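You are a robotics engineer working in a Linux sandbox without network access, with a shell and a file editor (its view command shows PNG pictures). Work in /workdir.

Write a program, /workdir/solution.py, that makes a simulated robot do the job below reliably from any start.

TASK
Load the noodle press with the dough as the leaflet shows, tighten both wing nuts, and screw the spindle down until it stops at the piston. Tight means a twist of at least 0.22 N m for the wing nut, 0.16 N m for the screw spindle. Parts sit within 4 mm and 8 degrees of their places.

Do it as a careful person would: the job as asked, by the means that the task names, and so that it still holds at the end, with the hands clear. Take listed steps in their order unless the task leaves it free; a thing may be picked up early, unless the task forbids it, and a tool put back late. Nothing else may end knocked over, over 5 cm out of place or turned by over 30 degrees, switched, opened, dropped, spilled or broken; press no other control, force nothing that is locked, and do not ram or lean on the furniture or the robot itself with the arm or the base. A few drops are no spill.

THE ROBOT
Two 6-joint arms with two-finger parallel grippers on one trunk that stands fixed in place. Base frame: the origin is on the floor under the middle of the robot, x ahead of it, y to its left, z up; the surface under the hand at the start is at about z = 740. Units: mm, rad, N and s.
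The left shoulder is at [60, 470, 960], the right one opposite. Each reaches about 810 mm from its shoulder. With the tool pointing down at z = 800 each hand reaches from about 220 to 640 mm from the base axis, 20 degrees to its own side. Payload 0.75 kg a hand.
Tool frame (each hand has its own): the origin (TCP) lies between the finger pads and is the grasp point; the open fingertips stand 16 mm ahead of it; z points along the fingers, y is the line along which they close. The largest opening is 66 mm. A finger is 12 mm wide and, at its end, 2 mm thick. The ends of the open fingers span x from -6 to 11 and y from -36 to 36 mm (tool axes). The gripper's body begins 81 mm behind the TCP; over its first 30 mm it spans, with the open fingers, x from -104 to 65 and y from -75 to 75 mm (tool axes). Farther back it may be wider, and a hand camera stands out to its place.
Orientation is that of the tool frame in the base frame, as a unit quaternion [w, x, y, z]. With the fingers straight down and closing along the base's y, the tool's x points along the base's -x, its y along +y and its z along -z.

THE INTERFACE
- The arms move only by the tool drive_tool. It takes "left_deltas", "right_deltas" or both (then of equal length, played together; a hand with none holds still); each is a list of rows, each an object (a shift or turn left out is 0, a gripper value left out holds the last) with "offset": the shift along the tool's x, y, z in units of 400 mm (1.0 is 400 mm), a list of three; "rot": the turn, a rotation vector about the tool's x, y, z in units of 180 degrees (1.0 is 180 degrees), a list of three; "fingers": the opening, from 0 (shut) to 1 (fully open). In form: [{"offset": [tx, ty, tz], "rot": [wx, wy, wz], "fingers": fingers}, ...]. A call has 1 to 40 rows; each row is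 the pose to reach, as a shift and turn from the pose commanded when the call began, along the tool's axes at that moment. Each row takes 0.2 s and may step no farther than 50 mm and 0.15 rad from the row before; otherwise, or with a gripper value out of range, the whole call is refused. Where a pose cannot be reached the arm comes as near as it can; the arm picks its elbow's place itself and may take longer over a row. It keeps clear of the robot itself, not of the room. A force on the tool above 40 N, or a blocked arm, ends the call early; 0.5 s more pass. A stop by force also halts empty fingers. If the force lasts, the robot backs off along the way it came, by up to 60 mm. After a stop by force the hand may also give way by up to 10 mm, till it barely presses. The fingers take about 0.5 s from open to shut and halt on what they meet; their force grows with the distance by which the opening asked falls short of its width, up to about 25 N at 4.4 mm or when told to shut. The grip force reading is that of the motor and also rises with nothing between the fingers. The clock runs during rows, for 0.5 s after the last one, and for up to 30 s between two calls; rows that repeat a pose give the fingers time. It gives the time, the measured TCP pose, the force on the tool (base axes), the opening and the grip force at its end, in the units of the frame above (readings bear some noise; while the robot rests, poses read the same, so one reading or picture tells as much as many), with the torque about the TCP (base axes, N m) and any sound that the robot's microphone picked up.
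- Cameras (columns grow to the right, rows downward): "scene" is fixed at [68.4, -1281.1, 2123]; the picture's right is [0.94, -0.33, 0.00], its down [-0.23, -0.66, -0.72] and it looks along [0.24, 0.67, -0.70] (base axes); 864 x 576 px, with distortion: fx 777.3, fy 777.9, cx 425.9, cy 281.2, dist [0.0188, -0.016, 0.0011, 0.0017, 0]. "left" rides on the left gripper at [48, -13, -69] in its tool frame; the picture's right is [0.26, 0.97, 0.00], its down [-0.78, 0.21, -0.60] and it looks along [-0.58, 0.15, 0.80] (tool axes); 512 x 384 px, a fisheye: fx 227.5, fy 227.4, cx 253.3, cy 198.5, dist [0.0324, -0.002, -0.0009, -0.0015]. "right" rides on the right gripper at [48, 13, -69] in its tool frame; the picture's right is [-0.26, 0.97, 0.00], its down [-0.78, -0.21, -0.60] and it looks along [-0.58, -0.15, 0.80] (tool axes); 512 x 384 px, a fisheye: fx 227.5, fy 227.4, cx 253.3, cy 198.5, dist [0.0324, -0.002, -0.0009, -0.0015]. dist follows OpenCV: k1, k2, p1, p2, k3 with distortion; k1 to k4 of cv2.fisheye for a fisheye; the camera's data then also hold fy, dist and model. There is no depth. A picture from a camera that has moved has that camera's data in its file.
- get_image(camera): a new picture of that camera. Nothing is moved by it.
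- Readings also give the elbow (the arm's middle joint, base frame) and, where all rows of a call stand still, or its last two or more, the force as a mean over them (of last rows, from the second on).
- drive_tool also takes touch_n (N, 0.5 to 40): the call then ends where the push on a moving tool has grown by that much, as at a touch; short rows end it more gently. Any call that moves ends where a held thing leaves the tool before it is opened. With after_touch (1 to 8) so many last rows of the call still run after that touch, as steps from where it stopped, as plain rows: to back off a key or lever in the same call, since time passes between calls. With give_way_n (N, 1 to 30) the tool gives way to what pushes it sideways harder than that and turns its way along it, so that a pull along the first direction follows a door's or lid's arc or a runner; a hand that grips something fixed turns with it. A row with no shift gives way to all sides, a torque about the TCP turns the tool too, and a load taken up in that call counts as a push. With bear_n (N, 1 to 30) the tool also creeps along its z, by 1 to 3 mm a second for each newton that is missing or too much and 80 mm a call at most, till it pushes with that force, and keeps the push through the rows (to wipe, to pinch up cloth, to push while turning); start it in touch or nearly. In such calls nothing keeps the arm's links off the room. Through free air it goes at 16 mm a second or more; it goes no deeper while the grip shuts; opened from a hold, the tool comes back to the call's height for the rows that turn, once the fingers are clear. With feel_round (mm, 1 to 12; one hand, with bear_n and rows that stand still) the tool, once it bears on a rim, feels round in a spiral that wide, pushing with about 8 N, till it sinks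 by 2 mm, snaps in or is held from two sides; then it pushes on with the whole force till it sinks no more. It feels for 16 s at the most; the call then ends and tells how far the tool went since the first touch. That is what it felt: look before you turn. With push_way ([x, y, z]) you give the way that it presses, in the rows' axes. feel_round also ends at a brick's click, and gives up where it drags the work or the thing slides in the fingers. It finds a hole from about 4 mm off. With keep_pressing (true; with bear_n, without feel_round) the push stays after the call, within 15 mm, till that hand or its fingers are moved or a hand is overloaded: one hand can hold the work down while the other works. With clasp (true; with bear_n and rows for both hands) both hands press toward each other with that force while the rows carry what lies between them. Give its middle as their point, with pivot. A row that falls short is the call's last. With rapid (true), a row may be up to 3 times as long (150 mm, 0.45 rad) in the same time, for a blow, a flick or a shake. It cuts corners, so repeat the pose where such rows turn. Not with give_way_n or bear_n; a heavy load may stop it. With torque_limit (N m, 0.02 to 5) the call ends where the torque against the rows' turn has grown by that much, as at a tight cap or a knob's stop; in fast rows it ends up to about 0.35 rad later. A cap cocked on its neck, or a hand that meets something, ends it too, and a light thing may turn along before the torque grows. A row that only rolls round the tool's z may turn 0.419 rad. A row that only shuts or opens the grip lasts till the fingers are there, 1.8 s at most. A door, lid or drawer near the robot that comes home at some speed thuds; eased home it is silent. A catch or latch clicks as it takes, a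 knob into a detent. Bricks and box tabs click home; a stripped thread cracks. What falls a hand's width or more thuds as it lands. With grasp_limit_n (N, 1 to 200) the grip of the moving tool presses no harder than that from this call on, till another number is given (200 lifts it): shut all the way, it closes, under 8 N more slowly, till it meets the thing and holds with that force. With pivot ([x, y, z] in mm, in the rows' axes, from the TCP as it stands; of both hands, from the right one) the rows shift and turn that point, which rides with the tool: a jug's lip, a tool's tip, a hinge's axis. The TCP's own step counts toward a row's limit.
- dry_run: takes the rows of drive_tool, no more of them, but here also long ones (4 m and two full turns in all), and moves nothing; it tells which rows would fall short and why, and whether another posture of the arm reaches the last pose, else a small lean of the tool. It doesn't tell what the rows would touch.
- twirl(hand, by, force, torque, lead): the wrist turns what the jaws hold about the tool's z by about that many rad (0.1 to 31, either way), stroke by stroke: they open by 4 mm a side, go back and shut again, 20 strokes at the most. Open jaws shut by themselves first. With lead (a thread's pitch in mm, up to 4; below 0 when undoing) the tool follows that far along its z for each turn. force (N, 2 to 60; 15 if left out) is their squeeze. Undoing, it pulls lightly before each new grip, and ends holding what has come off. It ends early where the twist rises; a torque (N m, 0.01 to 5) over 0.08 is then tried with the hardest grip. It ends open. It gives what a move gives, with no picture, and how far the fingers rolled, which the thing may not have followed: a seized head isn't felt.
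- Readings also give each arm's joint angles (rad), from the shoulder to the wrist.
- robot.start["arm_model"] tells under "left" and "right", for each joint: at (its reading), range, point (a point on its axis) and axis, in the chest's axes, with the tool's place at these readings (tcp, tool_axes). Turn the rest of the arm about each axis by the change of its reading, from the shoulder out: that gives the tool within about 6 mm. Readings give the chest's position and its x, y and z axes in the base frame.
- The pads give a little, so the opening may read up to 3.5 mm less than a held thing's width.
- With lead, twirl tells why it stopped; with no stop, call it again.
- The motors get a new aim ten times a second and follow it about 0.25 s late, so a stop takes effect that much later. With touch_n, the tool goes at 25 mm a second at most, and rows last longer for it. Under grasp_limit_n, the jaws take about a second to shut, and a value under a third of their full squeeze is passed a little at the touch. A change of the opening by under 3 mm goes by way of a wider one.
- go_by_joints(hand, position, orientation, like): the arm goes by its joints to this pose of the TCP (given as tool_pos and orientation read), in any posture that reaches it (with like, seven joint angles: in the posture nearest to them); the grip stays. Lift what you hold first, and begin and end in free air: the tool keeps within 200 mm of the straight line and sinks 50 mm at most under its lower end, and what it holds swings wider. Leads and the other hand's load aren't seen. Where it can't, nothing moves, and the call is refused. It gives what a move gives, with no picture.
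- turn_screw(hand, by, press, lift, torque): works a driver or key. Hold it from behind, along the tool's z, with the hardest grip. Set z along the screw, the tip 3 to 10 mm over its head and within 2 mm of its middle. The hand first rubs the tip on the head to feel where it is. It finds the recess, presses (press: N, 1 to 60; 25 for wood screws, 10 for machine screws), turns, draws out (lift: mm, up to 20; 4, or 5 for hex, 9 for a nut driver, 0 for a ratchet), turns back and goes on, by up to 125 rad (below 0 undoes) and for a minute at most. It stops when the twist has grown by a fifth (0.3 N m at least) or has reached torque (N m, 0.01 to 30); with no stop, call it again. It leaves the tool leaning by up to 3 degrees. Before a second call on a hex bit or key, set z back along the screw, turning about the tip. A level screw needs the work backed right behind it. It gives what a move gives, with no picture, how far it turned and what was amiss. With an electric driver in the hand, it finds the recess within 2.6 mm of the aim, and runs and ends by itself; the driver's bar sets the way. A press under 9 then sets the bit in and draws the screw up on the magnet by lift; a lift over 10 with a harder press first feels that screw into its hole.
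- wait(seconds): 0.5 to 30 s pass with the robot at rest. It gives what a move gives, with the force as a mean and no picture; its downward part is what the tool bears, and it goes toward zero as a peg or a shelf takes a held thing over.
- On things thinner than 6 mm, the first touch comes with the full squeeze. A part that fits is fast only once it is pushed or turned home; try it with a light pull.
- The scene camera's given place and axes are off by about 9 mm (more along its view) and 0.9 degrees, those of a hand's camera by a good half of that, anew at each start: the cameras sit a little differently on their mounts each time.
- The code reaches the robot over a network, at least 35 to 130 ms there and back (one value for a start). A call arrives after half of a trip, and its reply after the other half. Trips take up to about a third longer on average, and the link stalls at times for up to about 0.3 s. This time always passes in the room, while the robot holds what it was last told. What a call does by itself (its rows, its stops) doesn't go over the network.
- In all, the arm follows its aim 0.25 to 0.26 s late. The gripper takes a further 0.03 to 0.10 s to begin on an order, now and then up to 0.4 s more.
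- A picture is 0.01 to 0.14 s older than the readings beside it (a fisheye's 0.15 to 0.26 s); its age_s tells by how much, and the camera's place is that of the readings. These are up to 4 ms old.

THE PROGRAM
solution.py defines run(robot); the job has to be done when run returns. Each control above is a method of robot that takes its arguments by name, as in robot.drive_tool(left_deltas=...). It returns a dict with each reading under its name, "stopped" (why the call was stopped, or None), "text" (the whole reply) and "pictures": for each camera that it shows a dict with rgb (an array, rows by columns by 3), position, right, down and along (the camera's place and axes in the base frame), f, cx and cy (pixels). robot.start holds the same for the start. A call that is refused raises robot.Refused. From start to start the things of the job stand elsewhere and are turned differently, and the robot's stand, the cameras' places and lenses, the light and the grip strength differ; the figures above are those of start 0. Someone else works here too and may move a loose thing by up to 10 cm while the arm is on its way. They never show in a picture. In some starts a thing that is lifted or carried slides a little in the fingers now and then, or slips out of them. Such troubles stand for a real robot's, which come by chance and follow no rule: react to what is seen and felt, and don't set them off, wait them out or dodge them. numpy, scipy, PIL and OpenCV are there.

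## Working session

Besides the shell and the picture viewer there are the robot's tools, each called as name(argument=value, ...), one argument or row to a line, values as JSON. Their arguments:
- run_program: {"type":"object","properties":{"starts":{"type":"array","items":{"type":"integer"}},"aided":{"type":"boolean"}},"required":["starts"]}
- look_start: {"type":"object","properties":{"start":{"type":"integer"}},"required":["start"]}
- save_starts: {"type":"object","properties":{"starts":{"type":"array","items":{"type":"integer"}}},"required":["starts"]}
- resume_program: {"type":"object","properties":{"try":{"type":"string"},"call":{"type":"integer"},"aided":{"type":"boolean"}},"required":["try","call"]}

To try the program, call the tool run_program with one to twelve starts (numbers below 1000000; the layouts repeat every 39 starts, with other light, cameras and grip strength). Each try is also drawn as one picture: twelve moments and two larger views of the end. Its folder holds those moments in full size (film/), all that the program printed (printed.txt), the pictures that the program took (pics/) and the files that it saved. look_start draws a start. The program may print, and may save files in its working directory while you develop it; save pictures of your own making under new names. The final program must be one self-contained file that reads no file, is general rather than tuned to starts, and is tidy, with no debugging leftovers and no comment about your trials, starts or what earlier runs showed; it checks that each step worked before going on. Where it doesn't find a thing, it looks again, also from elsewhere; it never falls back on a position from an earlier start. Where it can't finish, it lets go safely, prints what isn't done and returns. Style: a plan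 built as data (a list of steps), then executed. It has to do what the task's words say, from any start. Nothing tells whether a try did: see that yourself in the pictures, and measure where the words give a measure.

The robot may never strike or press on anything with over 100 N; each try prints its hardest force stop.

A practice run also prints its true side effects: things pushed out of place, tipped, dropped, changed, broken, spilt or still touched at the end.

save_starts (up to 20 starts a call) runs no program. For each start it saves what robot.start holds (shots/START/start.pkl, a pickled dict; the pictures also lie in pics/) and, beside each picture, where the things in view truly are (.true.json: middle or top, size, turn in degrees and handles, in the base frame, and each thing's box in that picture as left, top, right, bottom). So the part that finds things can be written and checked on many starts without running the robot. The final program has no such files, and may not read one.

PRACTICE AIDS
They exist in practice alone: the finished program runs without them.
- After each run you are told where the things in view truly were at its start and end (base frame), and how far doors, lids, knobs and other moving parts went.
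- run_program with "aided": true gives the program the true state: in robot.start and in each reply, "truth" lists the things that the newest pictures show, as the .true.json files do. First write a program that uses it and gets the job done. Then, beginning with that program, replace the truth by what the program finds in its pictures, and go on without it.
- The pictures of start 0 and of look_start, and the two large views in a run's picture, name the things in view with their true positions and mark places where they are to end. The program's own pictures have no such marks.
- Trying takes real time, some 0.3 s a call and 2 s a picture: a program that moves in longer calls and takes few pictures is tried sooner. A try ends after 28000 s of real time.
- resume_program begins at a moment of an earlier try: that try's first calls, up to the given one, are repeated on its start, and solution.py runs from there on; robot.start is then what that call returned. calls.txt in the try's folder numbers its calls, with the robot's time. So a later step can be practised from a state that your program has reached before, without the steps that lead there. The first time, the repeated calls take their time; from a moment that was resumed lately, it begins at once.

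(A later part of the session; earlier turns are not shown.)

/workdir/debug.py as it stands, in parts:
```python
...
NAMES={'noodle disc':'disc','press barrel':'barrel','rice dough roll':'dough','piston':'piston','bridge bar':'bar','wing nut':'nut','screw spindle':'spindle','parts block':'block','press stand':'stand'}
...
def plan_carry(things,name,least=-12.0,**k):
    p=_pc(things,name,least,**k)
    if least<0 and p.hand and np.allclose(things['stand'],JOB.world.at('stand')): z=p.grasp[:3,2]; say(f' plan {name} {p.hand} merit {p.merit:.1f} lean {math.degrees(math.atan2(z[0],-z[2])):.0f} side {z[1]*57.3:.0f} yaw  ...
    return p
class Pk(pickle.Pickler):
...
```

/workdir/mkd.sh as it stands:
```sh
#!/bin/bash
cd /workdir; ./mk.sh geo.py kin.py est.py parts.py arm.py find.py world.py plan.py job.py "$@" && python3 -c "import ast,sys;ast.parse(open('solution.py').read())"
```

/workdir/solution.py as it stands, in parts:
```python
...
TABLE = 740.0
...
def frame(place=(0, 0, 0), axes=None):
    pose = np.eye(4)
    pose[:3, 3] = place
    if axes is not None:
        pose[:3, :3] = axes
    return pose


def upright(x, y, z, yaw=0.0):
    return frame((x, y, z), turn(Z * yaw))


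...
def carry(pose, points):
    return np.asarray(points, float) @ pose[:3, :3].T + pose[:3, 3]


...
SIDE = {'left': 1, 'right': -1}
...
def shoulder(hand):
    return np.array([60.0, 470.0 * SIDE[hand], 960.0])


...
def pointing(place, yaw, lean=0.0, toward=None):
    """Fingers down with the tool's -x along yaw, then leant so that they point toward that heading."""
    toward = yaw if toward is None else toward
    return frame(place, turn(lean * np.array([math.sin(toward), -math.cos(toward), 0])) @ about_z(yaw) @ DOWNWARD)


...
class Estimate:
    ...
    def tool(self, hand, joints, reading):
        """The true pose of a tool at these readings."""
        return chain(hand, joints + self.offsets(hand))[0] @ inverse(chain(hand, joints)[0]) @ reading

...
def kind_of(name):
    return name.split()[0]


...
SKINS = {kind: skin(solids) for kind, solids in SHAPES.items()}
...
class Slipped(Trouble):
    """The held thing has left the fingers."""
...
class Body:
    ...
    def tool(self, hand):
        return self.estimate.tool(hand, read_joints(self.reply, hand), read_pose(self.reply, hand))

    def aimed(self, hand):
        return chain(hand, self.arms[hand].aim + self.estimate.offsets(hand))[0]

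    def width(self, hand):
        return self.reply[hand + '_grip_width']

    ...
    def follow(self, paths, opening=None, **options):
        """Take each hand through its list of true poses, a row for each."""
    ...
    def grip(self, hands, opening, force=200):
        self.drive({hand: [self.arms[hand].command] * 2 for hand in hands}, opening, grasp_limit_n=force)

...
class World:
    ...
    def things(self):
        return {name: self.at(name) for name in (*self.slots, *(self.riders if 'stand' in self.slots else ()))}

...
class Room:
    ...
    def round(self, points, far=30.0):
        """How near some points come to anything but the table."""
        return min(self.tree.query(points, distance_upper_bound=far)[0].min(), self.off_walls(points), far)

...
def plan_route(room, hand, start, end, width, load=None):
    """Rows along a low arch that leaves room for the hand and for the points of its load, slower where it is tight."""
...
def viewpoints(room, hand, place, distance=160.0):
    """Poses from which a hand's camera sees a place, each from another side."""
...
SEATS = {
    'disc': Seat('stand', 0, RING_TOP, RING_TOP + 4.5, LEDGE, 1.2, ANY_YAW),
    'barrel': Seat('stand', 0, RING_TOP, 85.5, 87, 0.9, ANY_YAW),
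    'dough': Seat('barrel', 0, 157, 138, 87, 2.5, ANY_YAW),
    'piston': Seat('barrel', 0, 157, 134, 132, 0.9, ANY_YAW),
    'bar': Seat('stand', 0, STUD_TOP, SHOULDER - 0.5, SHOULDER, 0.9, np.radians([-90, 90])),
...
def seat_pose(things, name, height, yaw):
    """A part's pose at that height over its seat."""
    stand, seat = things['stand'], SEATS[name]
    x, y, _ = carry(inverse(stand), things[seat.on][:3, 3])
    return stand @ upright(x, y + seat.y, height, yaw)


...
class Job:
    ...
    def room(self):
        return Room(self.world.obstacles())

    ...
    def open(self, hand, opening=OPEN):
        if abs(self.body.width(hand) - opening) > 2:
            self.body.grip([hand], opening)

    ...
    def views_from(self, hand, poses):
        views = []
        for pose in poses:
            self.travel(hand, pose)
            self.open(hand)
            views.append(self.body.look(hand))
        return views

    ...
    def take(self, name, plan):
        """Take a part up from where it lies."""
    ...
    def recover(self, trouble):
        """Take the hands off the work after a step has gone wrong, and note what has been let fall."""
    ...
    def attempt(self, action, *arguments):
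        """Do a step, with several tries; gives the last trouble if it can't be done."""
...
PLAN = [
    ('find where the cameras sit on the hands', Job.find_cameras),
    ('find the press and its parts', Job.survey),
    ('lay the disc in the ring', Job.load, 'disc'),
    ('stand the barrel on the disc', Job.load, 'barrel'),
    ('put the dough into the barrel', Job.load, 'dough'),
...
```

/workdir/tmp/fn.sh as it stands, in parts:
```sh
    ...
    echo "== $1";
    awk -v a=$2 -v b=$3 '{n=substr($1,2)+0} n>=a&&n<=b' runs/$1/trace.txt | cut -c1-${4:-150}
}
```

```bash
cd /workdir && cat find.py est.py kin.py
```

```text
from geo import *
from kin import *
from est import *
from parts import *


# ---------------------------------------------------------------- finding things

CELL, LAYER = 4.0, 10.0
GRID_X, GRID_Y, GRID_Z = np.arange(160, 980, CELL), np.arange(-680, 680, CELL), TABLE + np.arange(5, 100, LAYER)
GRID = np.stack(np.meshgrid(GRID_X, GRID_Y, [0.0], indexing='ij'), axis=-1)[:, :, 0]


def find_mount(views, told):
    """Where a hand's camera truly sits in the tool's frame, from the fingers at several openings; and how well that fits."""
    grid, doubt = lattice((shift_of(X), 18, 25), (shift_of(Y), 18, 25), (shift_of(Z), 2.5, 3)), np.repeat([5, 0.005], 3)
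    prior = np.diag(doubt ** -2)

    def refine(pose):
        for reach in (8, 6, 4, 3, 2, 2):
            fits = [fit(view.picture, fingers_shape(view.width), pose, np.diag(doubt), (), (reach,), told) for view in views]
            pull = sum((information + prior) @ gap(seen, told) for seen, _, information in fits)
            pose = nudge(told, np.linalg.solve(prior + sum(information for _, _, information in fits), pull))
        return inverse(pose), np.mean([fit(view.picture, fingers_shape(view.width), pose, np.diag(doubt / 100), (), (2,))[1]
                                       for view in views])

    guesses = []
    for view in views:
        found = [search(view.picture, fingers_shape(view.width), nudge(told, shift_of(Z * depth)), grid)
                 for depth in np.linspace(-28, 28, 9)]
        guesses += [pose for pose, _ in sorted(found, key=lambda entry: -entry[1])[:3]]
    return max(map(refine, guesses), key=lambda entry: entry[1])


def unhidden(picture, scene):
    """Which pixels show neither a thing of the scene nor the lens's rim."""
    pixels = np.stack(np.meshgrid(np.arange(1.5, picture.width, 4), np.arange(1.5, picture.height, 4)), axis=-1)
    depth, _ = cast(scene, np.zeros(3), picture.rays(pixels.reshape(-1, 2)))
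    clear = np.isinf(depth).reshape(pixels.shape[:2]) & picture.inside(pixels, 0)
    return cv2.resize(cv2.erode(clear.astype(np.uint8), np.ones((3, 3))), (picture.width, picture.height),
                      interpolation=cv2.INTER_NEAREST) > 0


def shown_at(picture, camera, clear, height):
    """The cells of the grid that a picture shows at that height, and the rows and columns of their pixels."""
    cells = np.nonzero(np.linalg.norm(GRID[..., :2] - camera[:2, 3], axis=-1) < 480)
    pixels = picture.pixels(carry(inverse(camera), GRID[cells] + Z * height))
    cols, rows = np.rint(np.clip(pixels, 0, [picture.width - 1, picture.height - 1])).astype(int).T
    shown = picture.inside(pixels) & clear[rows, cols]
    return (cells[0][shown], cells[1][shown]), (rows[shown], cols[shown])


def likeness(picture, camera, clear):
    """For each stuff, how much each pixel looks like it rather than like the table."""
    cells, pixels = shown_at(picture, camera, clear, TABLE)
    shade = np.log(picture.colour + 8)
    middle = shade[pixels][(np.abs(GRID[cells][:, :2] - [480, 0]) < [170, 480]).all(axis=1)]
    ratio = shade - np.median(middle if len(middle) > 50 else shade[clear], axis=0)
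    plain = (clear & (np.abs(ratio @ GREY) < 0.4) & (np.abs(ratio @ YELLOW) < 0.12)).astype(np.float32)
    ratio -= cv2.blur(ratio * plain[..., None], (71, 71)) / (cv2.blur(plain, (71, 71))[..., None] + 0.03)
    speck = np.abs((shade - np.log(cv2.medianBlur(picture.rgb, 25) + 8.0)) @ GREY)
    dark, white, yellow, red, speck = (np.clip(value, 0, 1) for value in (
        ratio @ GREY / -0.45, ratio @ GREY / 0.3, (ratio @ YELLOW - 0.1) / 0.35,
        (ratio[..., 0] - ratio[..., 1] - 0.25) / 0.15, speck / 0.25))
    steel = speck * (1 - yellow)
    return {IRON: dark * (1 - yellow), POST: steel, STEEL: steel, SHINE: np.maximum(steel, white * (1 - yellow)),
            BRASS: np.maximum(yellow * (1 - red), 0.5 * white), DOUGH: white * (1 - yellow), WOOD: red}


def likely_poses(sights, kind, rest, period, allowed, most):
    """The likeliest poses of a thing that rests so and looks the same when turned by period.

    sights holds (picture, camera, unhidden pixels, likeness); each level slice of the thing is matched
    against what all pictures together show at that height.
    """
    slices = {}
    for solid in MARKS[kind]:
        points = carry(rest, skin([solid], 3.0))
        for height in GRID_Z:
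            cut = points[np.abs(points[:, 2] - height) <= LAYER / 2]
            if len(cut) > 5:
                slices.setdefault((height, solid.stuff), []).append(cut)
    reach = max(np.linalg.norm(cut[:, :2], axis=1).max() for cuts in slices.values() for cut in cuts)
    half, yaws = int(reach / CELL) + 8, np.arange(0, period + 1e-6, min(15 / reach, 0.5))
    scores = np.zeros((len(yaws),) + GRID.shape[:2], np.float32)
    for (height, stuff), cuts in slices.items():
        total, count = np.zeros(GRID.shape[:2], np.float32), np.full(GRID.shape[:2], 0.5, np.float32)
        for picture, camera, clear, like in sights:
            cells, pixels = shown_at(picture, camera, clear, height)
            total[cells] += like[stuff][pixels]
            count[cells] += 1
        for score, yaw in zip(scores, yaws):
            shape = np.zeros((2 * half + 1, 2 * half + 1), np.float32)
            for cut in cuts:
                corners = np.rint(cut @ about_z(yaw).T / CELL)[:, [1, 0]].astype(np.int32) + half
                cv2.fillConvexPoly(shape, cv2.convexHull(np.ascontiguousarray(corners)), 1)
            margin = cv2.dilate(shape, np.ones((9, 9))) - cv2.dilate(shape, np.ones((3, 3)))
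            score += cv2.filter2D(total / count, -1, shape / shape.sum() - margin / margin.sum()) / len(slices)
    best, found, apart = np.where(allowed, scores.max(axis=0), -1), [], max(5, half // 5)
    for _ in range(most):
        i, j = np.unravel_index(best.argmax(), best.shape)
        found.append((upright(GRID_X[i], GRID_Y[j], 0, yaws[scores[:, i, j].argmax()]) @ rest, best[i, j]))
        best[max(i - apart, 0):i + apart + 1, max(j - apart, 0):j + apart + 1] = -1
    return found


def table_edge(sights, behind):
    """The x of the table's front edge: the last strong, long, straight edge that lies before the given x."""
    steps = []
    for picture, camera, clear, _ in sights:
        cells, pixels = shown_at(picture, camera, clear, TABLE)
        laid = np.full(GRID.shape, np.nan)
        laid[cells] = np.log(picture.colour[pixels] + 8)
        steps.append(np.minimum(np.linalg.norm(laid[2:] - laid[:-2], axis=-1), 0.25)[:, np.abs(GRID_Y) < 450])
    steps = np.hstack(steps)
    profile = np.nansum(steps, axis=1) / (np.isfinite(steps).sum(axis=1) + 20)
    profile = (profile - np.roll(profile, -4))[GRID_X[1:-1] < behind]
    return GRID_X[1:-1][np.flatnonzero(profile >= 0.75 * profile.max())[-1]]
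from geo import *
from kin import *


# ---------------------------------------------------------------- what is where

OFFSET_DOUBT = np.radians([1.5, 0.8, 0.8, 4.0, 1.5, 4.0])
MOUNT_DOUBT = np.array([0.6, 0.6, 1.0, 0.004, 0.004, 0.004])
VIEW_DOUBT = np.array([0.45, 0.45, 0.45, 0.003, 0.003, 0.003])


class View:
    """A hand camera's picture with the arm's readings at that moment."""

    def __init__(self, hand, picture, joints, reading, width):
        self.hand, self.picture, self.joints, self.reading, self.width = hand, picture, joints, reading, width


class Estimate:
    """Least squares over all sightings for each arm's joint offsets and camera mount, and for the poses of things."""

    def __init__(self, mounts):
        self.anchors, self.sightings = [], []
        self.state, self.prior, self.covariance = np.zeros(0), np.zeros(0), np.zeros((0, 0))
        self.offset_slot = {hand: self.add(None, OFFSET_DOUBT) for hand in SIDE}
        self.mount_slot = {hand: self.add(mounts[hand], MOUNT_DOUBT) for hand in SIDE}

    def add(self, anchor, doubt, spare=None):
        """Take in six more unknowns and give their slot, which is the spare one if no sighting rests on that."""
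        if spare is None or any(slot == spare for _, slot, _, _ in self.sightings):
            spare = len(self.anchors)
            self.anchors.append(None)
            self.state, self.prior = np.pad(self.state, (0, 6)), np.pad(self.prior, (0, 6))
            self.covariance = np.pad(self.covariance, (0, 6))
        own = slice(6 * spare, 6 * spare + 6)
        self.anchors[spare], self.prior[own], self.covariance[own, own] = anchor, 1 / np.square(doubt), np.diag(np.square(doubt))
        return spare

    def pose(self, slot):
        return nudge(self.anchors[slot], self.state.reshape(-1, 6)[slot])

    def offsets(self, hand):
        return self.state.reshape(-1, 6)[self.offset_slot[hand]]

    def mount(self, hand):
        return self.pose(self.mount_slot[hand])

    def set_mount(self, hand, pose):
        self.anchors[self.mount_slot[hand]] = pose

    def tool(self, hand, joints, reading):
        """The true pose of a tool at these readings."""
        return chain(hand, joints + self.offsets(hand))[0] @ inverse(chain(hand, joints)[0]) @ reading

    def camera(self, view):
        return self.tool(view.hand, view.joints, view.reading) @ self.mount(view.hand)

    def linear(self, view, slot):
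        """A thing's pose as a view should show it, its slopes to the unknowns, which those are, and the view's own noise."""
        tool = self.tool(view.hand, view.joints, view.reading)
        camera, pose = tool @ self.mount(view.hand), self.pose(slot)
        _, points, axes = chain(view.hand, view.joints + self.offsets(view.hand))

        def shifts(ways):
            return np.hstack([ways, np.zeros((3, 3))])

        def spins(ways, about):
            return np.hstack([np.cross(ways, pose[:3, 3] - about), ways])

        own = tool[:3, :3].T
        back = block_diag(camera[:3, :3].T, camera[:3, :3].T)
        slope = back @ np.vstack([-spins(axes, points), -shifts(own), -spins(own, camera[:3, 3]), np.eye(6)]).T
        noise = back @ np.vstack([shifts(own), spins(own, tool[:3, 3])]).T * VIEW_DOUBT
        slots = np.array([self.offset_slot[view.hand], self.mount_slot[view.hand], slot])
        return inverse(camera) @ pose, slope, (6 * slots[:, None] + np.arange(6)).ravel(), noise @ noise.T

    def expect(self, view, slot):
        """A thing's pose as a view should show it, and the spread of that (as for fit)."""
        pose, slope, index, noise = self.linear(view, slot)
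        return pose, np.linalg.cholesky(slope @ self.covariance[np.ix_(index, index)] @ slope.T + noise)

    def note(self, view, slot, seen, information):
        self.sightings.append((View(view.hand, None, view.joints, view.reading, view.width), slot, seen, information))
        self.solve()

    def solve(self):
        for _ in range(2):
            normal, pull = np.diag(self.prior), -self.prior * self.state
            for view, slot, seen, information in self.sightings:
                pose, slope, index, noise = self.linear(view, slot)
                miss = gap(seen, pose)
                weight = information @ np.linalg.inv(np.eye(6) + noise @ information)
                if view is not self.sightings[-1][0]:
                    weight = weight / max(1.0, math.sqrt(abs(miss @ weight @ miss) / 12))
                normal[np.ix_(index, index)] += slope.T @ weight @ slope
                pull[index] += slope.T @ weight @ miss
            self.covariance = np.linalg.inv(normal)
            self.state = self.state + self.covariance @ pull
from geo import *


# ---------------------------------------------------------------- arms

SIDE = {'left': 1, 'right': -1}
UPPER, FORE, WRIST, CROOK = math.hypot(300, 60), 300.0, 200.0, math.atan2(60, 300)
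DOWNWARD = np.diag([-1.0, 1.0, -1.0])


def shoulder(hand):
    return np.array([60.0, 470.0 * SIDE[hand], 960.0])


def about_y(angle):
    c, s = math.cos(angle), math.sin(angle)
    return np.array([[c, 0, s], [0, 1, 0], [-s, 0, c]])


def about_z(angle):
    c, s = math.cos(angle), math.sin(angle)
    return np.array([[c, -s, 0], [s, c, 0], [0, 0, 1]])


def chain(hand, q):
    """The tool's pose at six joint angles, and a point on each joint's axis with that axis."""
    side, base = SIDE[hand], shoulder(hand)
    swing = about_z(-side * q[0])
    elbow = base + UPPER * (swing @ about_y(q[1] + CROOK))[:, 2]
    fore = swing @ about_y(q[1] + q[2])
    wrist = elbow + FORE * fore[:, 2]
    rolled = fore @ about_z(-side * q[3])
    tool = rolled @ about_y(q[4]) @ about_z(-side * q[5])
    points = np.array([base, base, elbow, wrist, wrist, wrist])
    axes = np.array([-side * Z, swing[:, 1], swing[:, 1], -side * fore[:, 2], rolled[:, 1], -side * tool[:, 2]])
    return frame(wrist + WRIST * tool[:, 2], tool), points, axes


def joints_for(hand, pose):
    """The joint angles that reach the pose with the elbow up and the wrist unflipped, or come nearest to it."""
    side = SIDE[hand]
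    reach = pose[:3, 3] - WRIST * pose[:3, 2] - shoulder(hand)
    span = np.linalg.norm(reach)
    heading, slope = math.atan2(reach[1], reach[0]), math.acos(reach[2] / span)
    span = min(max(span, 60.0), UPPER + FORE - 0.5)
    upper = slope - math.acos((UPPER ** 2 + span ** 2 - FORE ** 2) / (2 * UPPER * span))
    fore = upper + math.acos((span ** 2 - UPPER ** 2 - FORE ** 2) / (2 * UPPER * FORE))
    rest = (about_z(heading) @ about_y(fore)).T @ pose[:3, :3]
    return np.array([-side * heading, upper - CROOK, fore - upper + CROOK, -side * math.atan2(rest[1, 2], rest[0, 2]),
                     math.acos(np.clip(rest[2, 2], -1, 1)), -side * math.atan2(rest[2, 1], -rest[2, 0])])


def stretch(hand, pose):
    return np.linalg.norm(pose[:3, 3] - WRIST * pose[:3, 2] - shoulder(hand))


def bearing(hand, place):
    way = np.asarray(place)[:2] - shoulder(hand)[:2]
    return math.atan2(way[1], way[0])


def pointing(place, yaw, lean=0.0, toward=None):
    """Fingers down with the tool's -x along yaw, then leant so that they point toward that heading."""
    toward = yaw if toward is None else toward
    return frame(place, turn(lean * np.array([math.sin(toward), -math.cos(toward), 0])) @ about_z(yaw) @ DOWNWARD)


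def read_pose(reply, hand):
    w, x, y, z = reply[hand + '_orientation']
    return frame(reply[hand + '_tool_pos'], Rotation.from_quat([x, y, z, w]).as_matrix())


def read_joints(reply, hand):
    return np.array(reply[hand + '_joint angles'])[[0, 1, 3, 4, 5, 6]]
```

```bash
cd /workdir && for f in $(grep -l "left the tool" runs/03*/trace.txt); do awk -v f=$f '/ plan /{p=$3" "$4} /  grip /{g=$1" "$2} /STOPPED.*left the tool/{ s=$1" "$2" row "$7; want=1; printf "%s | %s | grip %s | %s | ", f,p,g,s } want&&/TRUE/&&!/STOPPED/{ sub(/.*TRUE/,""); print; want=0 }' $f; done | sed 's/runs\///;s/\/trace.txt//' | cut -c1-170; grep -c "" runs/03[6-9]*/printed.txt | wc -l; grep -h "trouble" runs/03[5-9]*/printed.txt | sed 's/.*trouble: //; s/row [0-9]*/row N/' | cut -c1-80 | sort | uniq -c | sort -rn | head -30
```

```text
031_start21 | plan dough | grip #78 t174 | #89 t191 row 4 |  [420.0, -33.0] z87.0 yaw-145.0 tilt0
032_start8 | plan nut | grip #192 t347 | #193 t350 row 8 |  [322.0, 9.0] z200.0 yaw4.0 tilt0
032_start8 | plan nut | grip #245 t445 | #246 t449 row 9 |  [322.0, 9.0] z197.0 yaw21.0 tilt0
032_start8 | plan nut | grip #417 t745 | #418 t747 row 5 |  [310.0, -112.0] z195.0 yaw93.0 tilt0
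033_start0 | plan nut | grip #248 t478 | #258 t493 row 2 |  [410.0, -139.0] z202.0 yaw74.0 tilt0
034_start65 | plan dough | grip #70 t136 | #73 t139 row 2 |  [656.0, 270.0] z0.0 yaw176.0 tilt0
035_start64 | plan spindle | grip #372 t677 | #375 t680 row 1 |  [537.0, 164.0] z-4.0 yaw-4.0 tilt5
035_start68 | plan disc | grip #39 t88 | #40 t90 row 5 |  [607.0, 294.0] z40.0 yaw74.0 tilt0
036_start70 | plan disc | grip #39 t88 | #48 t108 row 7 |  [469.0, 21.0] z83.0 yaw168.0 tilt0
036_start70 | plan barrel | grip #59 t129 | #62 t134 row 10 |  [415.0, 288.0] z-4.0 yaw-26.0 tilt90
036_start71 | plan disc | grip #39 t90 | #43 t103 row 6 |  [520.0, 119.0] z69.0 yaw180.0 tilt93
037_start44 | plan spindle | grip #97 t213 | #100 t217 row 7 |  [516.0, 287.0] z0.0 yaw20.0 tilt0
037_start44 | plan barrel | grip #126 t272 | #129 t278 row 19 | runs/038_start66/trace.txt | plan dough | grip #143 t273 | #144 t275 row 5 |  [408.0, -70.0] z0.0 yaw-84.0
038_start81 | plan barrel | grip #79 t170 | #80 t172 row 5 |  [480.0, 217.0] z0.0 yaw136.0 tilt0
038_start82 | plan dough | grip #98 t199 | #99 t202 row 5 |  [302.0, -70.0] z0.0 yaw166.0 tilt0
038_start83 | plan disc | grip #39 t88 | #40 t90 row 5 |  [494.0, 344.0] z40.0 yaw111.0 tilt0
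038_start83 | plan dough | grip #109 t220 | #110 t222 row 5 |  [543.0, 448.0] z0.0 yaw86.0 tilt0
039_start109 | plan barrel | grip #62 t137 | #63 t139 row 5 |  [542.0, 179.0] z0.0 yaw-3.0 tilt0
039_start89 | plan disc | grip #39 t86 | #42 t92 row 10 |  [512.0, 280.0] z20.0 yaw97.0 tilt160
36
     14 dropped on purpose
     12 stopped in row N (left hand): the held thing left the tool; the commanded pose i
     11 the disc is not where it was
      8 there is no room to take hold of the dough
      8 there is no free place for the nut 1
      6 there is no room to take hold of the disc
      5 there is no room to take hold of the spindle
      5 the barrel is not where it was
      4 there is no room to take hold of the stand
      4 there is no room to take hold of the barrel
      4 the stand is not where it was
      4 the dough is not where it was
      4 the disc is not to be seen
      3 the nut 1 is not where it was
      3 the disc does not sit right
      3 the barrel is not to be seen
      2 stopped in row N (right hand): the held thing left the tool; the commanded pose 
      1 the spindle is not where it was
      1 the spindle is not to be made out in the fingers
      1 the nut 2 is not to be made out in the fingers
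      1 the nut 2 does not sit right
      1 the nut 1 is not to be made out in the fingers
      1 the bar is not where it was
```

```bash
cd /workdir && cat > scatter.py <<'E'


# ---------------------------------------------------------------- practice only: where do parts land
import random
def scatter(s):
    w,b=s.world,s.body; rnd=random.Random(int(b.reply['left_tool_pos'][0]*10)+int(w.at('disc')[0,3])); notes=[]
    for name in ('nut 1','nut 2','bar','piston','disc','spindle'):
        try:
            plan=plan_carry(w.things(),name) if name in ('disc',) else plan_carry(w.things(),name,to_seat=False,hands=['left'] if name=='spindle' else ['right'] if name[:3] in ('nut','bar') else tuple(SIDE))
            s.take(name,plan); hand=w.hand; width=b.width(hand)
            end=seat_pose(w.things(),name,SEATS[name].entry+25,plan.yaw)@plan.grasp if name=='disc' else frame((380,-100,w.at('stand')[2,3]+260),b.aimed(hand)[:3,:3]) if name=='spindle' else pointing((380,-130,970),0)
            rows=plan_route(s.room(),hand,b.aimed(hand),end,width,carry(w.hold,SKINS[kind_of(name)]))
            k=max(1,int(len(rows)*rnd.uniform(0,0.5 if name=='disc' else 0.35)))
            b.follow({hand:rows[:k]}); b.follow({hand:rows[k:k+2] or rows[-1:]},min(width+14,66))
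            at=(b.tool(hand)@w.hold)[:3,3]; b.grip([hand],0); raise Slipped('dropped on purpose')
        except Trouble as t:
            if not w.held: print(name,t); s.attempt(Job.clear); continue
            at=(b.tool(w.hand)@w.hold)[:3,3]
            Job.recover.__wrapped__(s,t) if hasattr(Job.recover,'__wrapped__') else s.recover(t)
            if w.held: print('still held',name,t); return
            w.riders.pop(name,None); first=SPY.pics
            place=np.r_[w.last_seen[name][:2,3],TABLE]; hand=min(SIDE,key=lambda hand:np.linalg.norm(place-shoulder(hand)))
            try: s.views_from(hand,viewpoints(s.room(),hand,place,220.0))
            except Trouble as t: print('views',t)
            c=[t for t in SPY.truth or [] if NAMES.get(t['name'])==kind_of(name)]
            t=c and min(c,key=lambda t:np.linalg.norm(np.array(t['centre'][:2])-place[:2]))
            print(name,at.round(),'->',t and (t['centre'],t['tilt'],t['foot_top_z'][0]-740))
            notes.append((name,first,SPY.pics,t)); Pk(open(f'ck{20+len(notes)}.pkl','wb')).dump((s,0,SPY.n,SPY.pics)); pickle.dump(notes,open('notes.pkl','wb'))
            if t: w.last_seen[name]=upright(*t['centre'][:2],TABLE)
Job.recover=lambda s,t,f=Job.recover.__closure__[1].cell_contents if Job.recover.__closure__[1].cell_contents.__name__=='recover' else Job.recover.__closure__[0].cell_contents: f(s,t)
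PLAN[2:]=[('scatter',scatter)]
E
./mkd.sh debug.py scatter.py && python3 -c "
import solution as s
print(s.Job.recover, s.Job.recover.__defaults__)"; rm -f trace.txt
```

```text
<function <lambda> at 0x7f6a3409b1a0> (<function Job.recover at 0x7f6a34099bc0>,)
```

run_program(
  starts=[1,3,5,7,11,13,17,19,20,22,23,28],
  aided=true,
)

```text
start 1: the program ran to its end; ended at 247 s after 137 calls; force stops 0; side effects: none; picture: runs/040_start1/film.png
truly, at the start (base frame, mm): noodle disc middle [487.0, 247.0, 782.0], turned 130.0 degrees; press barrel middle [327.0, 129.0, 775.0], turned 129.0 degrees; rice dough roll middle [341.0, 29.0, 762.0], turned -78.0 degrees; piston middle [392.0, -276.0, 762.0], turned -158.0 degrees; bridge bar middle [508.0, -220.0, 750.0], turned 95.0 degrees; wing nut middle [389.0, -364.0, 752.0], turned -179.0 degrees; wing nut middle [539.0, -337.0, 752.0], turned 48.0 degrees; screw spindle middle [525.0, 201.0, 786.0], turned 40.0 degrees; press stand middle [494.0, 20.0, 844.0], turned -90.0 degrees; parts block middle [506.0, 224.0, 760.0], turned -50.0 degrees; steel saucer middle [370.0, 340.0, 745.0], turned 90.0 degrees
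truly, at the end (base frame, mm): noodle disc middle [406.0, 162.0, 742.0], turned 132.0 degrees; press barrel middle [327.0, 129.0, 775.0], turned 129.0 degrees; rice dough roll middle [341.0, 29.0, 762.0], turned -78.0 degrees; piston middle [394.0, -268.0, 762.0], turned -160.0 degrees; bridge bar middle [486.0, -198.0, 750.0], turned 76.0 degrees; wing nut middle [401.0, -340.0, 752.0], turned -179.0 degrees; wing nut middle [488.0, -331.0, 752.0], turned 56.0 degrees; screw spindle middle [471.0, 192.0, 786.0], turned 40.0 degrees; press stand middle [494.0, 20.0, 844.0], turned -90.0 degrees; parts block middle [505.0, 225.0, 760.0], turned -50.0 degrees; steel saucer middle [370.0, 340.0, 745.0], turned 90.0 degrees
nut 1 [ 416. -290.  819.] -> ([401.0, -340.0, 752.0], 0, 0.0)
nut 2 the nut 2 is not where it was
bar [ 471. -183.  839.] -> ([486.0, -198.0, 750.0], 0, 0.0)
piston [ 400. -230.  815.] -> ([394.0, -268.0, 762.0], 0, 0.0)
disc [400. 100. 910.] -> ([406.0, 162.0, 742.0], 0, 0.0)
spindle [439. 145. 826.] -> ([471.0, 192.0, 786.0], 0, 0.0)
0@0 1@4 2@33 end@137 t247 cpu34 pics45

start 3: the program ran to its end; ended at 243 s after 137 calls; force stops 0; side effects: none; picture: runs/040_start3/film.png
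truly, at the start (base frame, mm): noodle disc middle [539.0, 385.0, 782.0], turned 100.0 degrees; press barrel middle [467.0, 226.0, 775.0], turned 136.0 degrees; rice dough roll middle [570.0, 233.0, 762.0], turned -19.0 degrees; piston middle [350.0, -127.0, 762.0], turned -49.0 degrees; bridge bar middle [424.0, -135.0, 750.0], turned -98.0 degrees; wing nut middle [336.0, -247.0, 752.0], turned -180.0 degrees; wing nut middle [399.0, -320.0, 752.0], turned -151.0 degrees; screw spindle middle [549.0, 326.0, 786.0], turned 10.0 degrees; press stand middle [544.0, 70.0, 844.0], turned -90.0 degrees
truly, at the end (base frame, mm): noodle disc middle [376.0, 322.0, 742.0], turned 11.0 degrees; press barrel middle [467.0, 226.0, 775.0], turned 136.0 degrees; rice dough roll middle [570.0, 233.0, 762.0], turned -19.0 degrees; piston middle [348.0, -128.0, 762.0], turned -53.0 degrees; bridge bar middle [518.0, -165.0, 750.0], turned -88.0 degrees; wing nut middle [340.0, -240.0, 752.0], turned -180.0 degrees; wing nut middle [410.0, -268.0, 752.0], turned -159.0 degrees; screw spindle middle [522.0, 322.0, 810.0], turned 10.0 degrees; parts block middle [544.0, 356.0, 760.0], turned -80.0 degrees; steel saucer middle [423.0, 394.0, 745.0], turned 90.0 degrees; press stand middle [544.0, 70.0, 844.0], turned -90.0 degrees
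nut 1 [ 364. -205.  817.] -> ([340.0, -240.0, 752.0], 0, 0.0)
nut 2 [ 412. -215.  860.] -> ([410.0, -268.0, 752.0], 0, 0.0)
bar the bar is not where it was
piston [ 364. -120.  814.] -> ([348.0, -128.0, 762.0], 0, 0.0)
disc [377. 343. 816.] -> ([376.0, 322.0, 742.0], 0, 0.0)
spindle [493. 283. 838.] -> ([522.0, 322.0, 810.0], 0, 24.0)
0@0 1@4 2@33 end@137 t242 cpu33 pics45

start 5: the program ran to its end; ended at 276 s after 155 calls; force stops 0; side effects: none; picture: runs/040_start5/film.png
truly, at the start (base frame, mm): noodle disc middle [493.0, 342.0, 782.0], turned 113.0 degrees; press barrel middle [341.0, 63.0, 775.0], turned -8.0 degrees; rice dough roll middle [545.0, 449.0, 762.0], turned 86.0 degrees; piston middle [311.0, -89.0, 762.0], turned -38.0 degrees; bridge bar middle [595.0, -193.0, 750.0], turned 163.0 degrees; wing nut middle [435.0, -256.0, 752.0], turned 56.0 degrees; wing nut middle [351.0, -340.0, 752.0], turned -25.0 degrees; screw spindle middle [516.0, 287.0, 786.0], turned 23.0 degrees; press stand middle [494.0, 20.0, 844.0], turned -90.0 degrees; steel saucer middle [370.0, 340.0, 745.0], turned 90.0 degrees; parts block middle [504.0, 315.0, 760.0], turned -67.0 degrees
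truly, at the end (base frame, mm): noodle disc middle [350.0, 317.0, 749.0], turned -7.0 degrees; press barrel middle [341.0, 63.0, 775.0], turned -8.0 degrees; rice dough roll middle [545.0, 449.0, 762.0], turned 86.0 degrees; piston middle [325.0, -92.0, 762.0], turned -50.0 degrees; bridge bar middle [565.0, -174.0, 750.0], turned 139.0 degrees; wing nut middle [435.0, -249.0, 752.0], turned 54.0 degrees; wing nut middle [367.0, -314.0, 752.0], turned -22.0 degrees; screw spindle middle [505.0, 292.0, 810.0], turned 23.0 degrees; parts block middle [504.0, 315.0, 760.0], turned -68.0 degrees; steel saucer middle [370.0, 340.0, 745.0], turned 90.0 degrees; press stand middle [494.0, 20.0, 844.0], turned -90.0 degrees
nut 1 [ 387. -266.  823.] -> ([435.0, -256.0, 752.0], 0, 0.0)
nut 2 [ 430. -222.  813.] -> ([435.0, -249.0, 752.0], 0, 0.0)
bar [ 548. -167.  859.] -> ([565.0, -174.0, 750.0], 0, 0.0)
piston [341. -95. 838.] -> ([325.0, -92.0, 762.0], 0, 0.0)
disc [332. 294. 811.] -> ([350.0, 317.0, 749.0], 11, 0.0)
spindle [465. 260. 797.] -> ([505.0, 292.0, 810.0], 0, 24.0)
0@0 1@4 2@33 end@155 t276 cpu34 pics50

start 7: the program ran to its end; ended at 279 s after 156 calls; force stops 0; side effects: none; picture: runs/040_start7/film.png
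truly, at the start (base frame, mm): noodle disc middle [669.0, 189.0, 782.0], turned 80.0 degrees; press barrel middle [319.0, 46.0, 775.0], turned -153.0 degrees; rice dough roll middle [341.0, 171.0, 762.0], turned -100.0 degrees; piston middle [299.0, -62.0, 762.0], turned -105.0 degrees; bridge bar middle [566.0, -223.0, 750.0], turned 87.0 degrees; wing nut middle [492.0, -168.0, 752.0], turned 7.0 degrees; wing nut middle [435.0, -252.0, 752.0], turned 123.0 degrees; screw spindle middle [659.0, 130.0, 786.0], turned -10.0 degrees; press stand middle [494.0, 20.0, 844.0], turned -90.0 degrees; steel saucer middle [370.0, 340.0, 745.0], turned 90.0 degrees
truly, at the end (base frame, mm): noodle disc middle [525.0, 155.0, 742.0], turned -173.0 degrees; press barrel middle [319.0, 46.0, 775.0], turned -153.0 degrees; rice dough roll middle [341.0, 171.0, 762.0], turned -100.0 degrees; piston middle [298.0, -72.0, 762.0], turned -107.0 degrees; bridge bar middle [530.0, -191.0, 750.0], turned 69.0 degrees; wing nut middle [489.0, -164.0, 752.0], turned 7.0 degrees; wing nut middle [520.0, -272.0, 752.0], turned 41.0 degrees; screw spindle middle [643.0, 140.0, 798.0], turned 4.0 degrees; press stand middle [494.0, 20.0, 844.0], turned -90.0 degrees; parts block middle [663.0, 161.0, 760.0], turned -101.0 degrees; steel saucer middle [370.0, 340.0, 745.0], turned 90.0 degrees
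nut 1 [ 464. -151.  829.] -> ([489.0, -164.0, 752.0], 0, 0.0)
nut 2 [ 428. -216.  822.] -> ([489.0, -164.0, 752.0], 0, 0.0)
bar [ 506. -175.  846.] -> ([530.0, -191.0, 750.0], 0, 0.0)
piston [318. -73. 807.] -> ([298.0, -72.0, 762.0], 0, 0.0)
disc [413. 183. 867.] -> ([525.0, 155.0, 742.0], 180, 0.0)
spindle [664. 119. 845.] -> ([643.0, 140.0, 798.0], 24, -3.0)
0@0 1@4 2@33 end@156 t279 cpu35 pics50

start 11: the program ran to its end; ended at 273 s after 154 calls; force stops 0; side effects: none; picture: runs/040_start11/film.png
truly, at the start (base frame, mm): noodle disc middle [532.0, 307.0, 782.0], turned 77.0 degrees; press barrel middle [325.0, 92.0, 775.0], turned -157.0 degrees; rice dough roll middle [645.0, 89.0, 762.0], turned 5.0 degrees; piston middle [382.0, -236.0, 762.0], turned 52.0 degrees; bridge bar middle [502.0, -243.0, 750.0], turned -33.0 degrees; wing nut middle [309.0, -189.0, 752.0], turned 142.0 degrees; wing nut middle [513.0, -333.0, 752.0], turned 100.0 degrees; screw spindle middle [518.0, 248.0, 786.0], turned -13.0 degrees; press stand middle [494.0, 20.0, 844.0], turned -90.0 degrees; steel saucer middle [370.0, 340.0, 745.0], turned 90.0 degrees; parts block middle [525.0, 278.0, 760.0], turned -103.0 degrees
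truly, at the end (base frame, mm): noodle disc middle [434.0, 295.0, 742.0], turned 160.0 degrees; press barrel middle [325.0, 92.0, 775.0], turned -157.0 degrees; rice dough roll middle [645.0, 89.0, 762.0], turned 5.0 degrees; piston middle [383.0, -231.0, 762.0], turned 50.0 degrees; bridge bar middle [497.0, -238.0, 750.0], turned -31.0 degrees; wing nut middle [324.0, -173.0, 752.0], turned 148.0 degrees; wing nut middle [484.0, -276.0, 752.0], turned 170.0 degrees; screw spindle middle [523.0, 283.0, 772.0], turned -80.0 degrees; parts block middle [523.0, 278.0, 760.0], turned -104.0 degrees; steel saucer middle [369.0, 342.0, 745.0], turned 88.0 degrees; press stand middle [494.0, 20.0, 844.0], turned -90.0 degrees
nut 1 [ 346. -151.  848.] -> ([324.0, -173.0, 752.0], 0, 0.0)
nut 2 [ 476. -237.  846.] -> ([486.0, -275.0, 752.0], 0, 0.0)
bar [ 479. -206.  821.] -> ([497.0, -238.0, 750.0], 0, 0.0)
piston [ 389. -194.  822.] -> ([383.0, -231.0, 762.0], 0, 0.0)
disc [397. 281. 876.] -> ([434.0, 295.0, 742.0], 180, 0.0)
spindle [467. 245. 822.] -> ([523.0, 283.0, 772.0], 87, 16.0)
0@0 1@4 2@33 end@154 t273 cpu36 pics50

start 13: the program ran to its end; ended at 786 s after 372 calls; force stops 0; side effects: none; picture: runs/040_start13/film.png
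truly, at the start (base frame, mm): noodle disc middle [630.0, 325.0, 782.0], turned 61.0 degrees; press barrel middle [344.0, 69.0, 775.0], turned -165.0 degrees; rice dough roll middle [404.0, 258.0, 762.0], turned -145.0 degrees; piston middle [392.0, -40.0, 762.0], turned 145.0 degrees; bridge bar middle [539.0, -227.0, 750.0], turned -43.0 degrees; wing nut middle [405.0, -138.0, 752.0], turned -121.0 degrees; wing nut middle [323.0, -237.0, 752.0], turned -159.0 degrees; screw spindle middle [601.0, 273.0, 786.0], turned -29.0 degrees; press stand middle [544.0, 70.0, 844.0], turned -90.0 degrees; steel saucer middle [420.0, 390.0, 745.0], turned 90.0 degrees; parts block middle [616.0, 299.0, 760.0], turned -119.0 degrees
truly, at the end (base frame, mm): noodle disc middle [630.0, 325.0, 782.0], turned 61.0 degrees; press barrel middle [344.0, 69.0, 775.0], turned -165.0 degrees; rice dough roll middle [404.0, 258.0, 762.0], turned -145.0 degrees; piston middle [392.0, -40.0, 762.0], turned 145.0 degrees; bridge bar middle [539.0, -227.0, 750.0], turned -43.0 degrees; wing nut middle [405.0, -138.0, 752.0], turned -121.0 degrees; wing nut middle [323.0, -237.0, 752.0], turned -159.0 degrees; screw spindle middle [601.0, 273.0, 786.0], turned -29.0 degrees; steel saucer middle [420.0, 390.0, 745.0], turned 90.0 degrees; parts block middle [616.0, 299.0, 760.0], turned -119.0 degrees; press stand middle [544.0, 70.0, 844.0], turned -90.0 degrees
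FAILED find the press and its parts the nut 2 is not to be seen
0@0 1@4 end@372 t786 cpu204 pics170

start 17: the program ran to its end; ended at 331 s after 184 calls; force stops 0; side effects: none; picture: runs/040_start17/film.png
truly, at the start (base frame, mm): noodle disc middle [450.0, 264.0, 782.0], turned 89.0 degrees; press barrel middle [580.0, 138.0, 775.0], turned 95.0 degrees; rice dough roll middle [379.0, 437.0, 762.0], turned 9.0 degrees; piston middle [283.0, 28.0, 762.0], turned -160.0 degrees; bridge bar middle [523.0, -366.0, 750.0], turned 68.0 degrees; wing nut middle [343.0, -148.0, 752.0], turned -87.0 degrees; wing nut middle [358.0, -208.0, 752.0], turned 18.0 degrees; screw spindle middle [448.0, 204.0, 786.0], turned -1.0 degrees; press stand middle [444.0, 20.0, 844.0], turned -90.0 degrees; parts block middle [449.0, 234.0, 760.0], turned -91.0 degrees; steel saucer middle [320.0, 340.0, 745.0], turned 90.0 degrees
truly, at the end (base frame, mm): noodle disc middle [336.0, 215.0, 742.0], turned 95.0 degrees; press barrel middle [580.0, 138.0, 775.0], turned 95.0 degrees; rice dough roll middle [379.0, 437.0, 762.0], turned 9.0 degrees; piston middle [298.0, -9.0, 762.0], turned -148.0 degrees; bridge bar middle [502.0, -288.0, 750.0], turned 50.0 degrees; wing nut middle [302.0, -198.0, 752.0], turned -110.0 degrees; wing nut middle [365.0, -192.0, 752.0], turned 15.0 degrees; screw spindle middle [405.0, 205.0, 786.0], turned -1.0 degrees; press stand middle [444.0, 20.0, 844.0], turned -90.0 degrees; parts block middle [448.0, 235.0, 760.0], turned -92.0 degrees; steel saucer middle [320.0, 340.0, 745.0], turned 90.0 degrees
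nut 1 [ 376. -166.  848.] -> ([365.0, -192.0, 752.0], 0, 0.0)
nut 2 [ 303. -201.  843.] -> ([302.0, -198.0, 752.0], 0, 0.0)
bar [ 480. -242.  858.] -> ([502.0, -288.0, 750.0], 0, 0.0)
piston [313. -22. 823.] -> ([298.0, -9.0, 762.0], 0, 0.0)
disc [304. 158. 843.] -> ([336.0, 215.0, 742.0], 0, 0.0)
spindle [391. 151. 866.] -> ([405.0, 205.0, 786.0], 0, 0.0)
0@0 1@4 2@59 end@184 t331 cpu37 pics62

start 19: the program ran to its end; ended at 276 s after 158 calls; force stops 0; side effects: none; picture: runs/040_start19/film.png
truly, at the start (base frame, mm): noodle disc middle [546.0, 228.0, 782.0], turned 125.0 degrees; press barrel middle [376.0, -15.0, 775.0], turned 12.0 degrees; rice dough roll middle [359.0, 104.0, 762.0], turned 162.0 degrees; piston middle [357.0, -143.0, 762.0], turned -87.0 degrees; bridge bar middle [583.0, -331.0, 750.0], turned 144.0 degrees; wing nut middle [486.0, -239.0, 752.0], turned -160.0 degrees; wing nut middle [396.0, -343.0, 752.0], turned 63.0 degrees; screw spindle middle [581.0, 179.0, 786.0], turned 35.0 degrees; press stand middle [544.0, -30.0, 844.0], turned -90.0 degrees; steel saucer middle [420.0, 290.0, 745.0], turned 90.0 degrees; parts block middle [563.0, 204.0, 760.0], turned -55.0 degrees
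truly, at the end (base frame, mm): noodle disc middle [446.0, 140.0, 742.0], turned 128.0 degrees; press barrel middle [376.0, -15.0, 775.0], turned 12.0 degrees; rice dough roll middle [359.0, 104.0, 762.0], turned 162.0 degrees; piston middle [360.0, -138.0, 762.0], turned -93.0 degrees; bridge bar middle [579.0, -322.0, 750.0], turned 145.0 degrees; wing nut middle [483.0, -229.0, 752.0], turned -160.0 degrees; wing nut middle [420.0, -351.0, 752.0], turned 40.0 degrees; screw spindle middle [566.0, 162.0, 810.0], turned 35.0 degrees; press stand middle [544.0, -30.0, 844.0], turned -90.0 degrees; parts block middle [564.0, 203.0, 760.0], turned -55.0 degrees; steel saucer middle [420.0, 290.0, 745.0], turned 90.0 degrees
nut 1 [ 461. -203.  822.] -> ([483.0, -229.0, 752.0], 0, 0.0)
nut 2 [ 406. -302.  804.] -> ([420.0, -351.0, 752.0], 0, 0.0)
bar [ 552. -284.  809.] -> ([579.0, -322.0, 750.0], 0, 0.0)
piston [ 365. -133.  829.] -> ([360.0, -138.0, 762.0], 0, 0.0)
disc [435.  78. 861.] -> ([446.0, 140.0, 742.0], 0, 0.0)
spindle [531. 117. 852.] -> ([566.0, 162.0, 810.0], 0, 24.0)
0@0 1@4 2@33 end@158 t276 cpu36 pics50

start 20: the program ran to its end; ended at 274 s after 153 calls; force stops 0; side effects: none; picture: runs/040_start20/film.png
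truly, at the start (base frame, mm): noodle disc middle [474.0, 293.0, 782.0], turned 74.0 degrees; press barrel middle [287.0, 199.0, 775.0], turned 27.0 degrees; rice dough roll middle [433.0, 444.0, 762.0], turned 47.0 degrees; piston middle [306.0, -60.0, 762.0], turned 5.0 degrees; bridge bar middle [468.0, -213.0, 750.0], turned 109.0 degrees; wing nut middle [363.0, -224.0, 752.0], turned 159.0 degrees; wing nut middle [376.0, -321.0, 752.0], turned -135.0 degrees; screw spindle middle [458.0, 235.0, 786.0], turned -16.0 degrees; press stand middle [444.0, 20.0, 844.0], turned -90.0 degrees; steel saucer middle [320.0, 340.0, 745.0], turned 90.0 degrees; parts block middle [466.0, 264.0, 760.0], turned -106.0 degrees
truly, at the end (base frame, mm): noodle disc middle [372.0, 188.0, 742.0], turned 76.0 degrees; press barrel middle [282.0, 199.0, 775.0], turned 27.0 degrees; rice dough roll middle [433.0, 444.0, 762.0], turned 47.0 degrees; piston middle [305.0, -62.0, 762.0], turned 4.0 degrees; bridge bar middle [449.0, -188.0, 750.0], turned 73.0 degrees; wing nut middle [364.0, -219.0, 752.0], turned 161.0 degrees; wing nut middle [379.0, -313.0, 752.0], turned -137.0 degrees; screw spindle middle [408.0, 206.0, 786.0], turned -16.0 degrees; press stand middle [444.0, 20.0, 844.0], turned -90.0 degrees; parts block middle [466.0, 264.0, 760.0], turned -106.0 degrees; steel saucer middle [320.0, 340.0, 745.0], turned 90.0 degrees; leaflet middle [684.0, -311.0, 873.0], turned -81.0 degrees
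nut 1 [ 378. -187.  824.] -> ([364.0, -219.0, 752.0], 0, 0.0)
nut 2 [ 397. -269.  813.] -> ([379.0, -313.0, 752.0], 0, 0.0)
bar [ 439. -171.  850.] -> ([449.0, -188.0, 750.0], 0, 0.0)
piston [324. -66. 834.] -> ([305.0, -62.0, 762.0], 0, 0.0)
disc [299. 137. 886.] -> ([372.0, 188.0, 742.0], 180, 0.0)
spindle [397. 150. 878.] -> ([408.0, 206.0, 786.0], 0, 0.0)
0@0 1@4 2@33 end@153 t274 cpu33 pics50

start 22: the program ran to its end; ended at 243 s after 137 calls; force stops 0; side effects: none; picture: runs/040_start22/film.png
truly, at the start (base frame, mm): noodle disc middle [567.0, 311.0, 782.0], turned 83.0 degrees; press barrel middle [350.0, 116.0, 775.0], turned 73.0 degrees; rice dough roll middle [347.0, -51.0, 762.0], turned -177.0 degrees; piston middle [303.0, -202.0, 762.0], turned 95.0 degrees; bridge bar middle [529.0, -346.0, 750.0], turned -171.0 degrees; wing nut middle [481.0, -191.0, 752.0], turned 139.0 degrees; wing nut middle [343.0, -294.0, 752.0], turned 72.0 degrees; screw spindle middle [559.0, 251.0, 786.0], turned -7.0 degrees; press stand middle [494.0, 20.0, 844.0], turned -90.0 degrees; steel saucer middle [370.0, 340.0, 745.0], turned 90.0 degrees
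truly, at the end (base frame, mm): noodle disc middle [456.0, 260.0, 742.0], turned 33.0 degrees; press barrel middle [350.0, 116.0, 775.0], turned 73.0 degrees; rice dough roll middle [347.0, -51.0, 762.0], turned -177.0 degrees; piston middle [307.0, -197.0, 762.0], turned 93.0 degrees; bridge bar middle [504.0, -294.0, 750.0], turned -174.0 degrees; wing nut middle [468.0, -175.0, 752.0], turned 143.0 degrees; wing nut middle [363.0, -259.0, 752.0], turned 59.0 degrees; screw spindle middle [549.0, 256.0, 810.0], turned -7.0 degrees; parts block middle [562.0, 281.0, 760.0], turned -98.0 degrees; press stand middle [494.0, 20.0, 844.0], turned -90.0 degrees; steel saucer middle [363.0, 357.0, 745.0], turned 88.0 degrees
nut 1 [ 443. -156.  852.] -> ([468.0, -175.0, 752.0], 0, 0.0)
nut 2 [ 372. -227.  830.] -> ([363.0, -259.0, 752.0], 0, 0.0)
bar the bar is not where it was
piston [ 326. -179.  809.] -> ([307.0, -197.0, 762.0], 0, 0.0)
disc [389. 267. 834.] -> ([456.0, 260.0, 742.0], 0, 0.0)
spindle [510. 238. 823.] -> ([549.0, 256.0, 810.0], 0, 24.0)
0@0 1@4 2@33 end@137 t243 cpu37 pics45

start 23: the program ran to its end; ended at 252 s after 140 calls; force stops 0; side effects: none; picture: runs/040_start23/film.png
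truly, at the start (base frame, mm): noodle disc middle [513.0, 396.0, 782.0], turned 85.0 degrees; press barrel middle [448.0, 241.0, 775.0], turned -52.0 degrees; rice dough roll middle [312.0, 205.0, 762.0], turned -45.0 degrees; piston middle [308.0, -32.0, 762.0], turned -14.0 degrees; bridge bar middle [564.0, -207.0, 750.0], turned -75.0 degrees; wing nut middle [533.0, -89.0, 752.0], turned 164.0 degrees; wing nut middle [274.0, -192.0, 752.0], turned 67.0 degrees; screw spindle middle [508.0, 336.0, 786.0], turned -5.0 degrees; press stand middle [494.0, 70.0, 844.0], turned -90.0 degrees; steel saucer middle [370.0, 390.0, 745.0], turned 90.0 degrees; parts block middle [511.0, 366.0, 760.0], turned -95.0 degrees
truly, at the end (base frame, mm): noodle disc middle [397.0, 299.0, 742.0], turned 90.0 degrees; press barrel middle [448.0, 241.0, 775.0], turned -52.0 degrees; rice dough roll middle [312.0, 205.0, 762.0], turned -45.0 degrees; piston middle [309.0, -34.0, 762.0], turned -12.0 degrees; bridge bar middle [523.0, -176.0, 750.0], turned -101.0 degrees; wing nut middle [533.0, -89.0, 752.0], turned 164.0 degrees; wing nut middle [287.0, -185.0, 752.0], turned 65.0 degrees; screw spindle middle [490.0, 336.0, 810.0], turned -5.0 degrees; parts block middle [509.0, 367.0, 760.0], turned -96.0 degrees; steel saucer middle [370.0, 390.0, 745.0], turned 90.0 degrees; press stand middle [494.0, 70.0, 844.0], turned -90.0 degrees
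nut 1 [ 305. -169.  815.] -> ([287.0, -185.0, 752.0], 0, 0.0)
nut 2 there is no room to take hold of the nut 2
bar [ 498. -166.  850.] -> ([523.0, -176.0, 750.0], 0, 0.0)
piston [309. -40. 799.] -> ([309.0, -34.0, 762.0], 0, 0.0)
disc [361. 243. 879.] -> ([397.0, 299.0, 742.0], 0, 0.0)
spindle [463. 307. 858.] -> ([490.0, 336.0, 810.0], 0, 24.0)
0@0 1@4 2@33 end@140 t252 cpu34 pics44

start 28: the program ran to its end; ended at 239 s after 137 calls; force stops 0; side effects: none; picture: runs/040_start28/film.png
truly, at the start (base frame, mm): noodle disc middle [498.0, 335.0, 782.0], turned 96.0 degrees; press barrel middle [304.0, 30.0, 775.0], turned 40.0 degrees; rice dough roll middle [627.0, 162.0, 762.0], turned 159.0 degrees; piston middle [284.0, -67.0, 762.0], turned 7.0 degrees; bridge bar middle [525.0, -264.0, 750.0], turned -9.0 degrees; wing nut middle [276.0, -181.0, 752.0], turned -16.0 degrees; wing nut middle [393.0, -423.0, 752.0], turned 172.0 degrees; screw spindle middle [505.0, 275.0, 786.0], turned 6.0 degrees; press stand middle [494.0, 20.0, 844.0], turned -90.0 degrees; steel saucer middle [370.0, 340.0, 745.0], turned 90.0 degrees; parts block middle [501.0, 305.0, 760.0], turned -84.0 degrees
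truly, at the end (base frame, mm): noodle disc middle [436.0, 327.0, 742.0], turned 101.0 degrees; press barrel middle [304.0, 30.0, 775.0], turned 40.0 degrees; rice dough roll middle [627.0, 162.0, 762.0], turned 159.0 degrees; piston middle [288.0, -67.0, 762.0], turned 5.0 degrees; bridge bar middle [509.0, -331.0, 750.0], turned -19.0 degrees; wing nut middle [282.0, -175.0, 752.0], turned -15.0 degrees; wing nut middle [418.0, -368.0, 752.0], turned 174.0 degrees; screw spindle middle [494.0, 280.0, 810.0], turned 7.0 degrees; parts block middle [500.0, 305.0, 760.0], turned -84.0 degrees; steel saucer middle [346.0, 342.0, 745.0], turned 80.0 degrees; press stand middle [494.0, 20.0, 844.0], turned -90.0 degrees
nut 1 [ 429. -314.  830.] -> ([418.0, -368.0, 752.0], 0, 0.0)
nut 2 [ 312. -155.  816.] -> ([282.0, -175.0, 752.0], 0, 0.0)
bar the bar is not where it was
piston [308. -71. 808.] -> ([288.0, -67.0, 762.0], 0, 0.0)
disc [440. 324. 851.] -> ([436.0, 327.0, 742.0], 0, 0.0)
spindle [457. 251. 797.] -> ([494.0, 280.0, 810.0], 0, 24.0)
0@0 1@4 2@33 end@137 t239 cpu33 pics45
```

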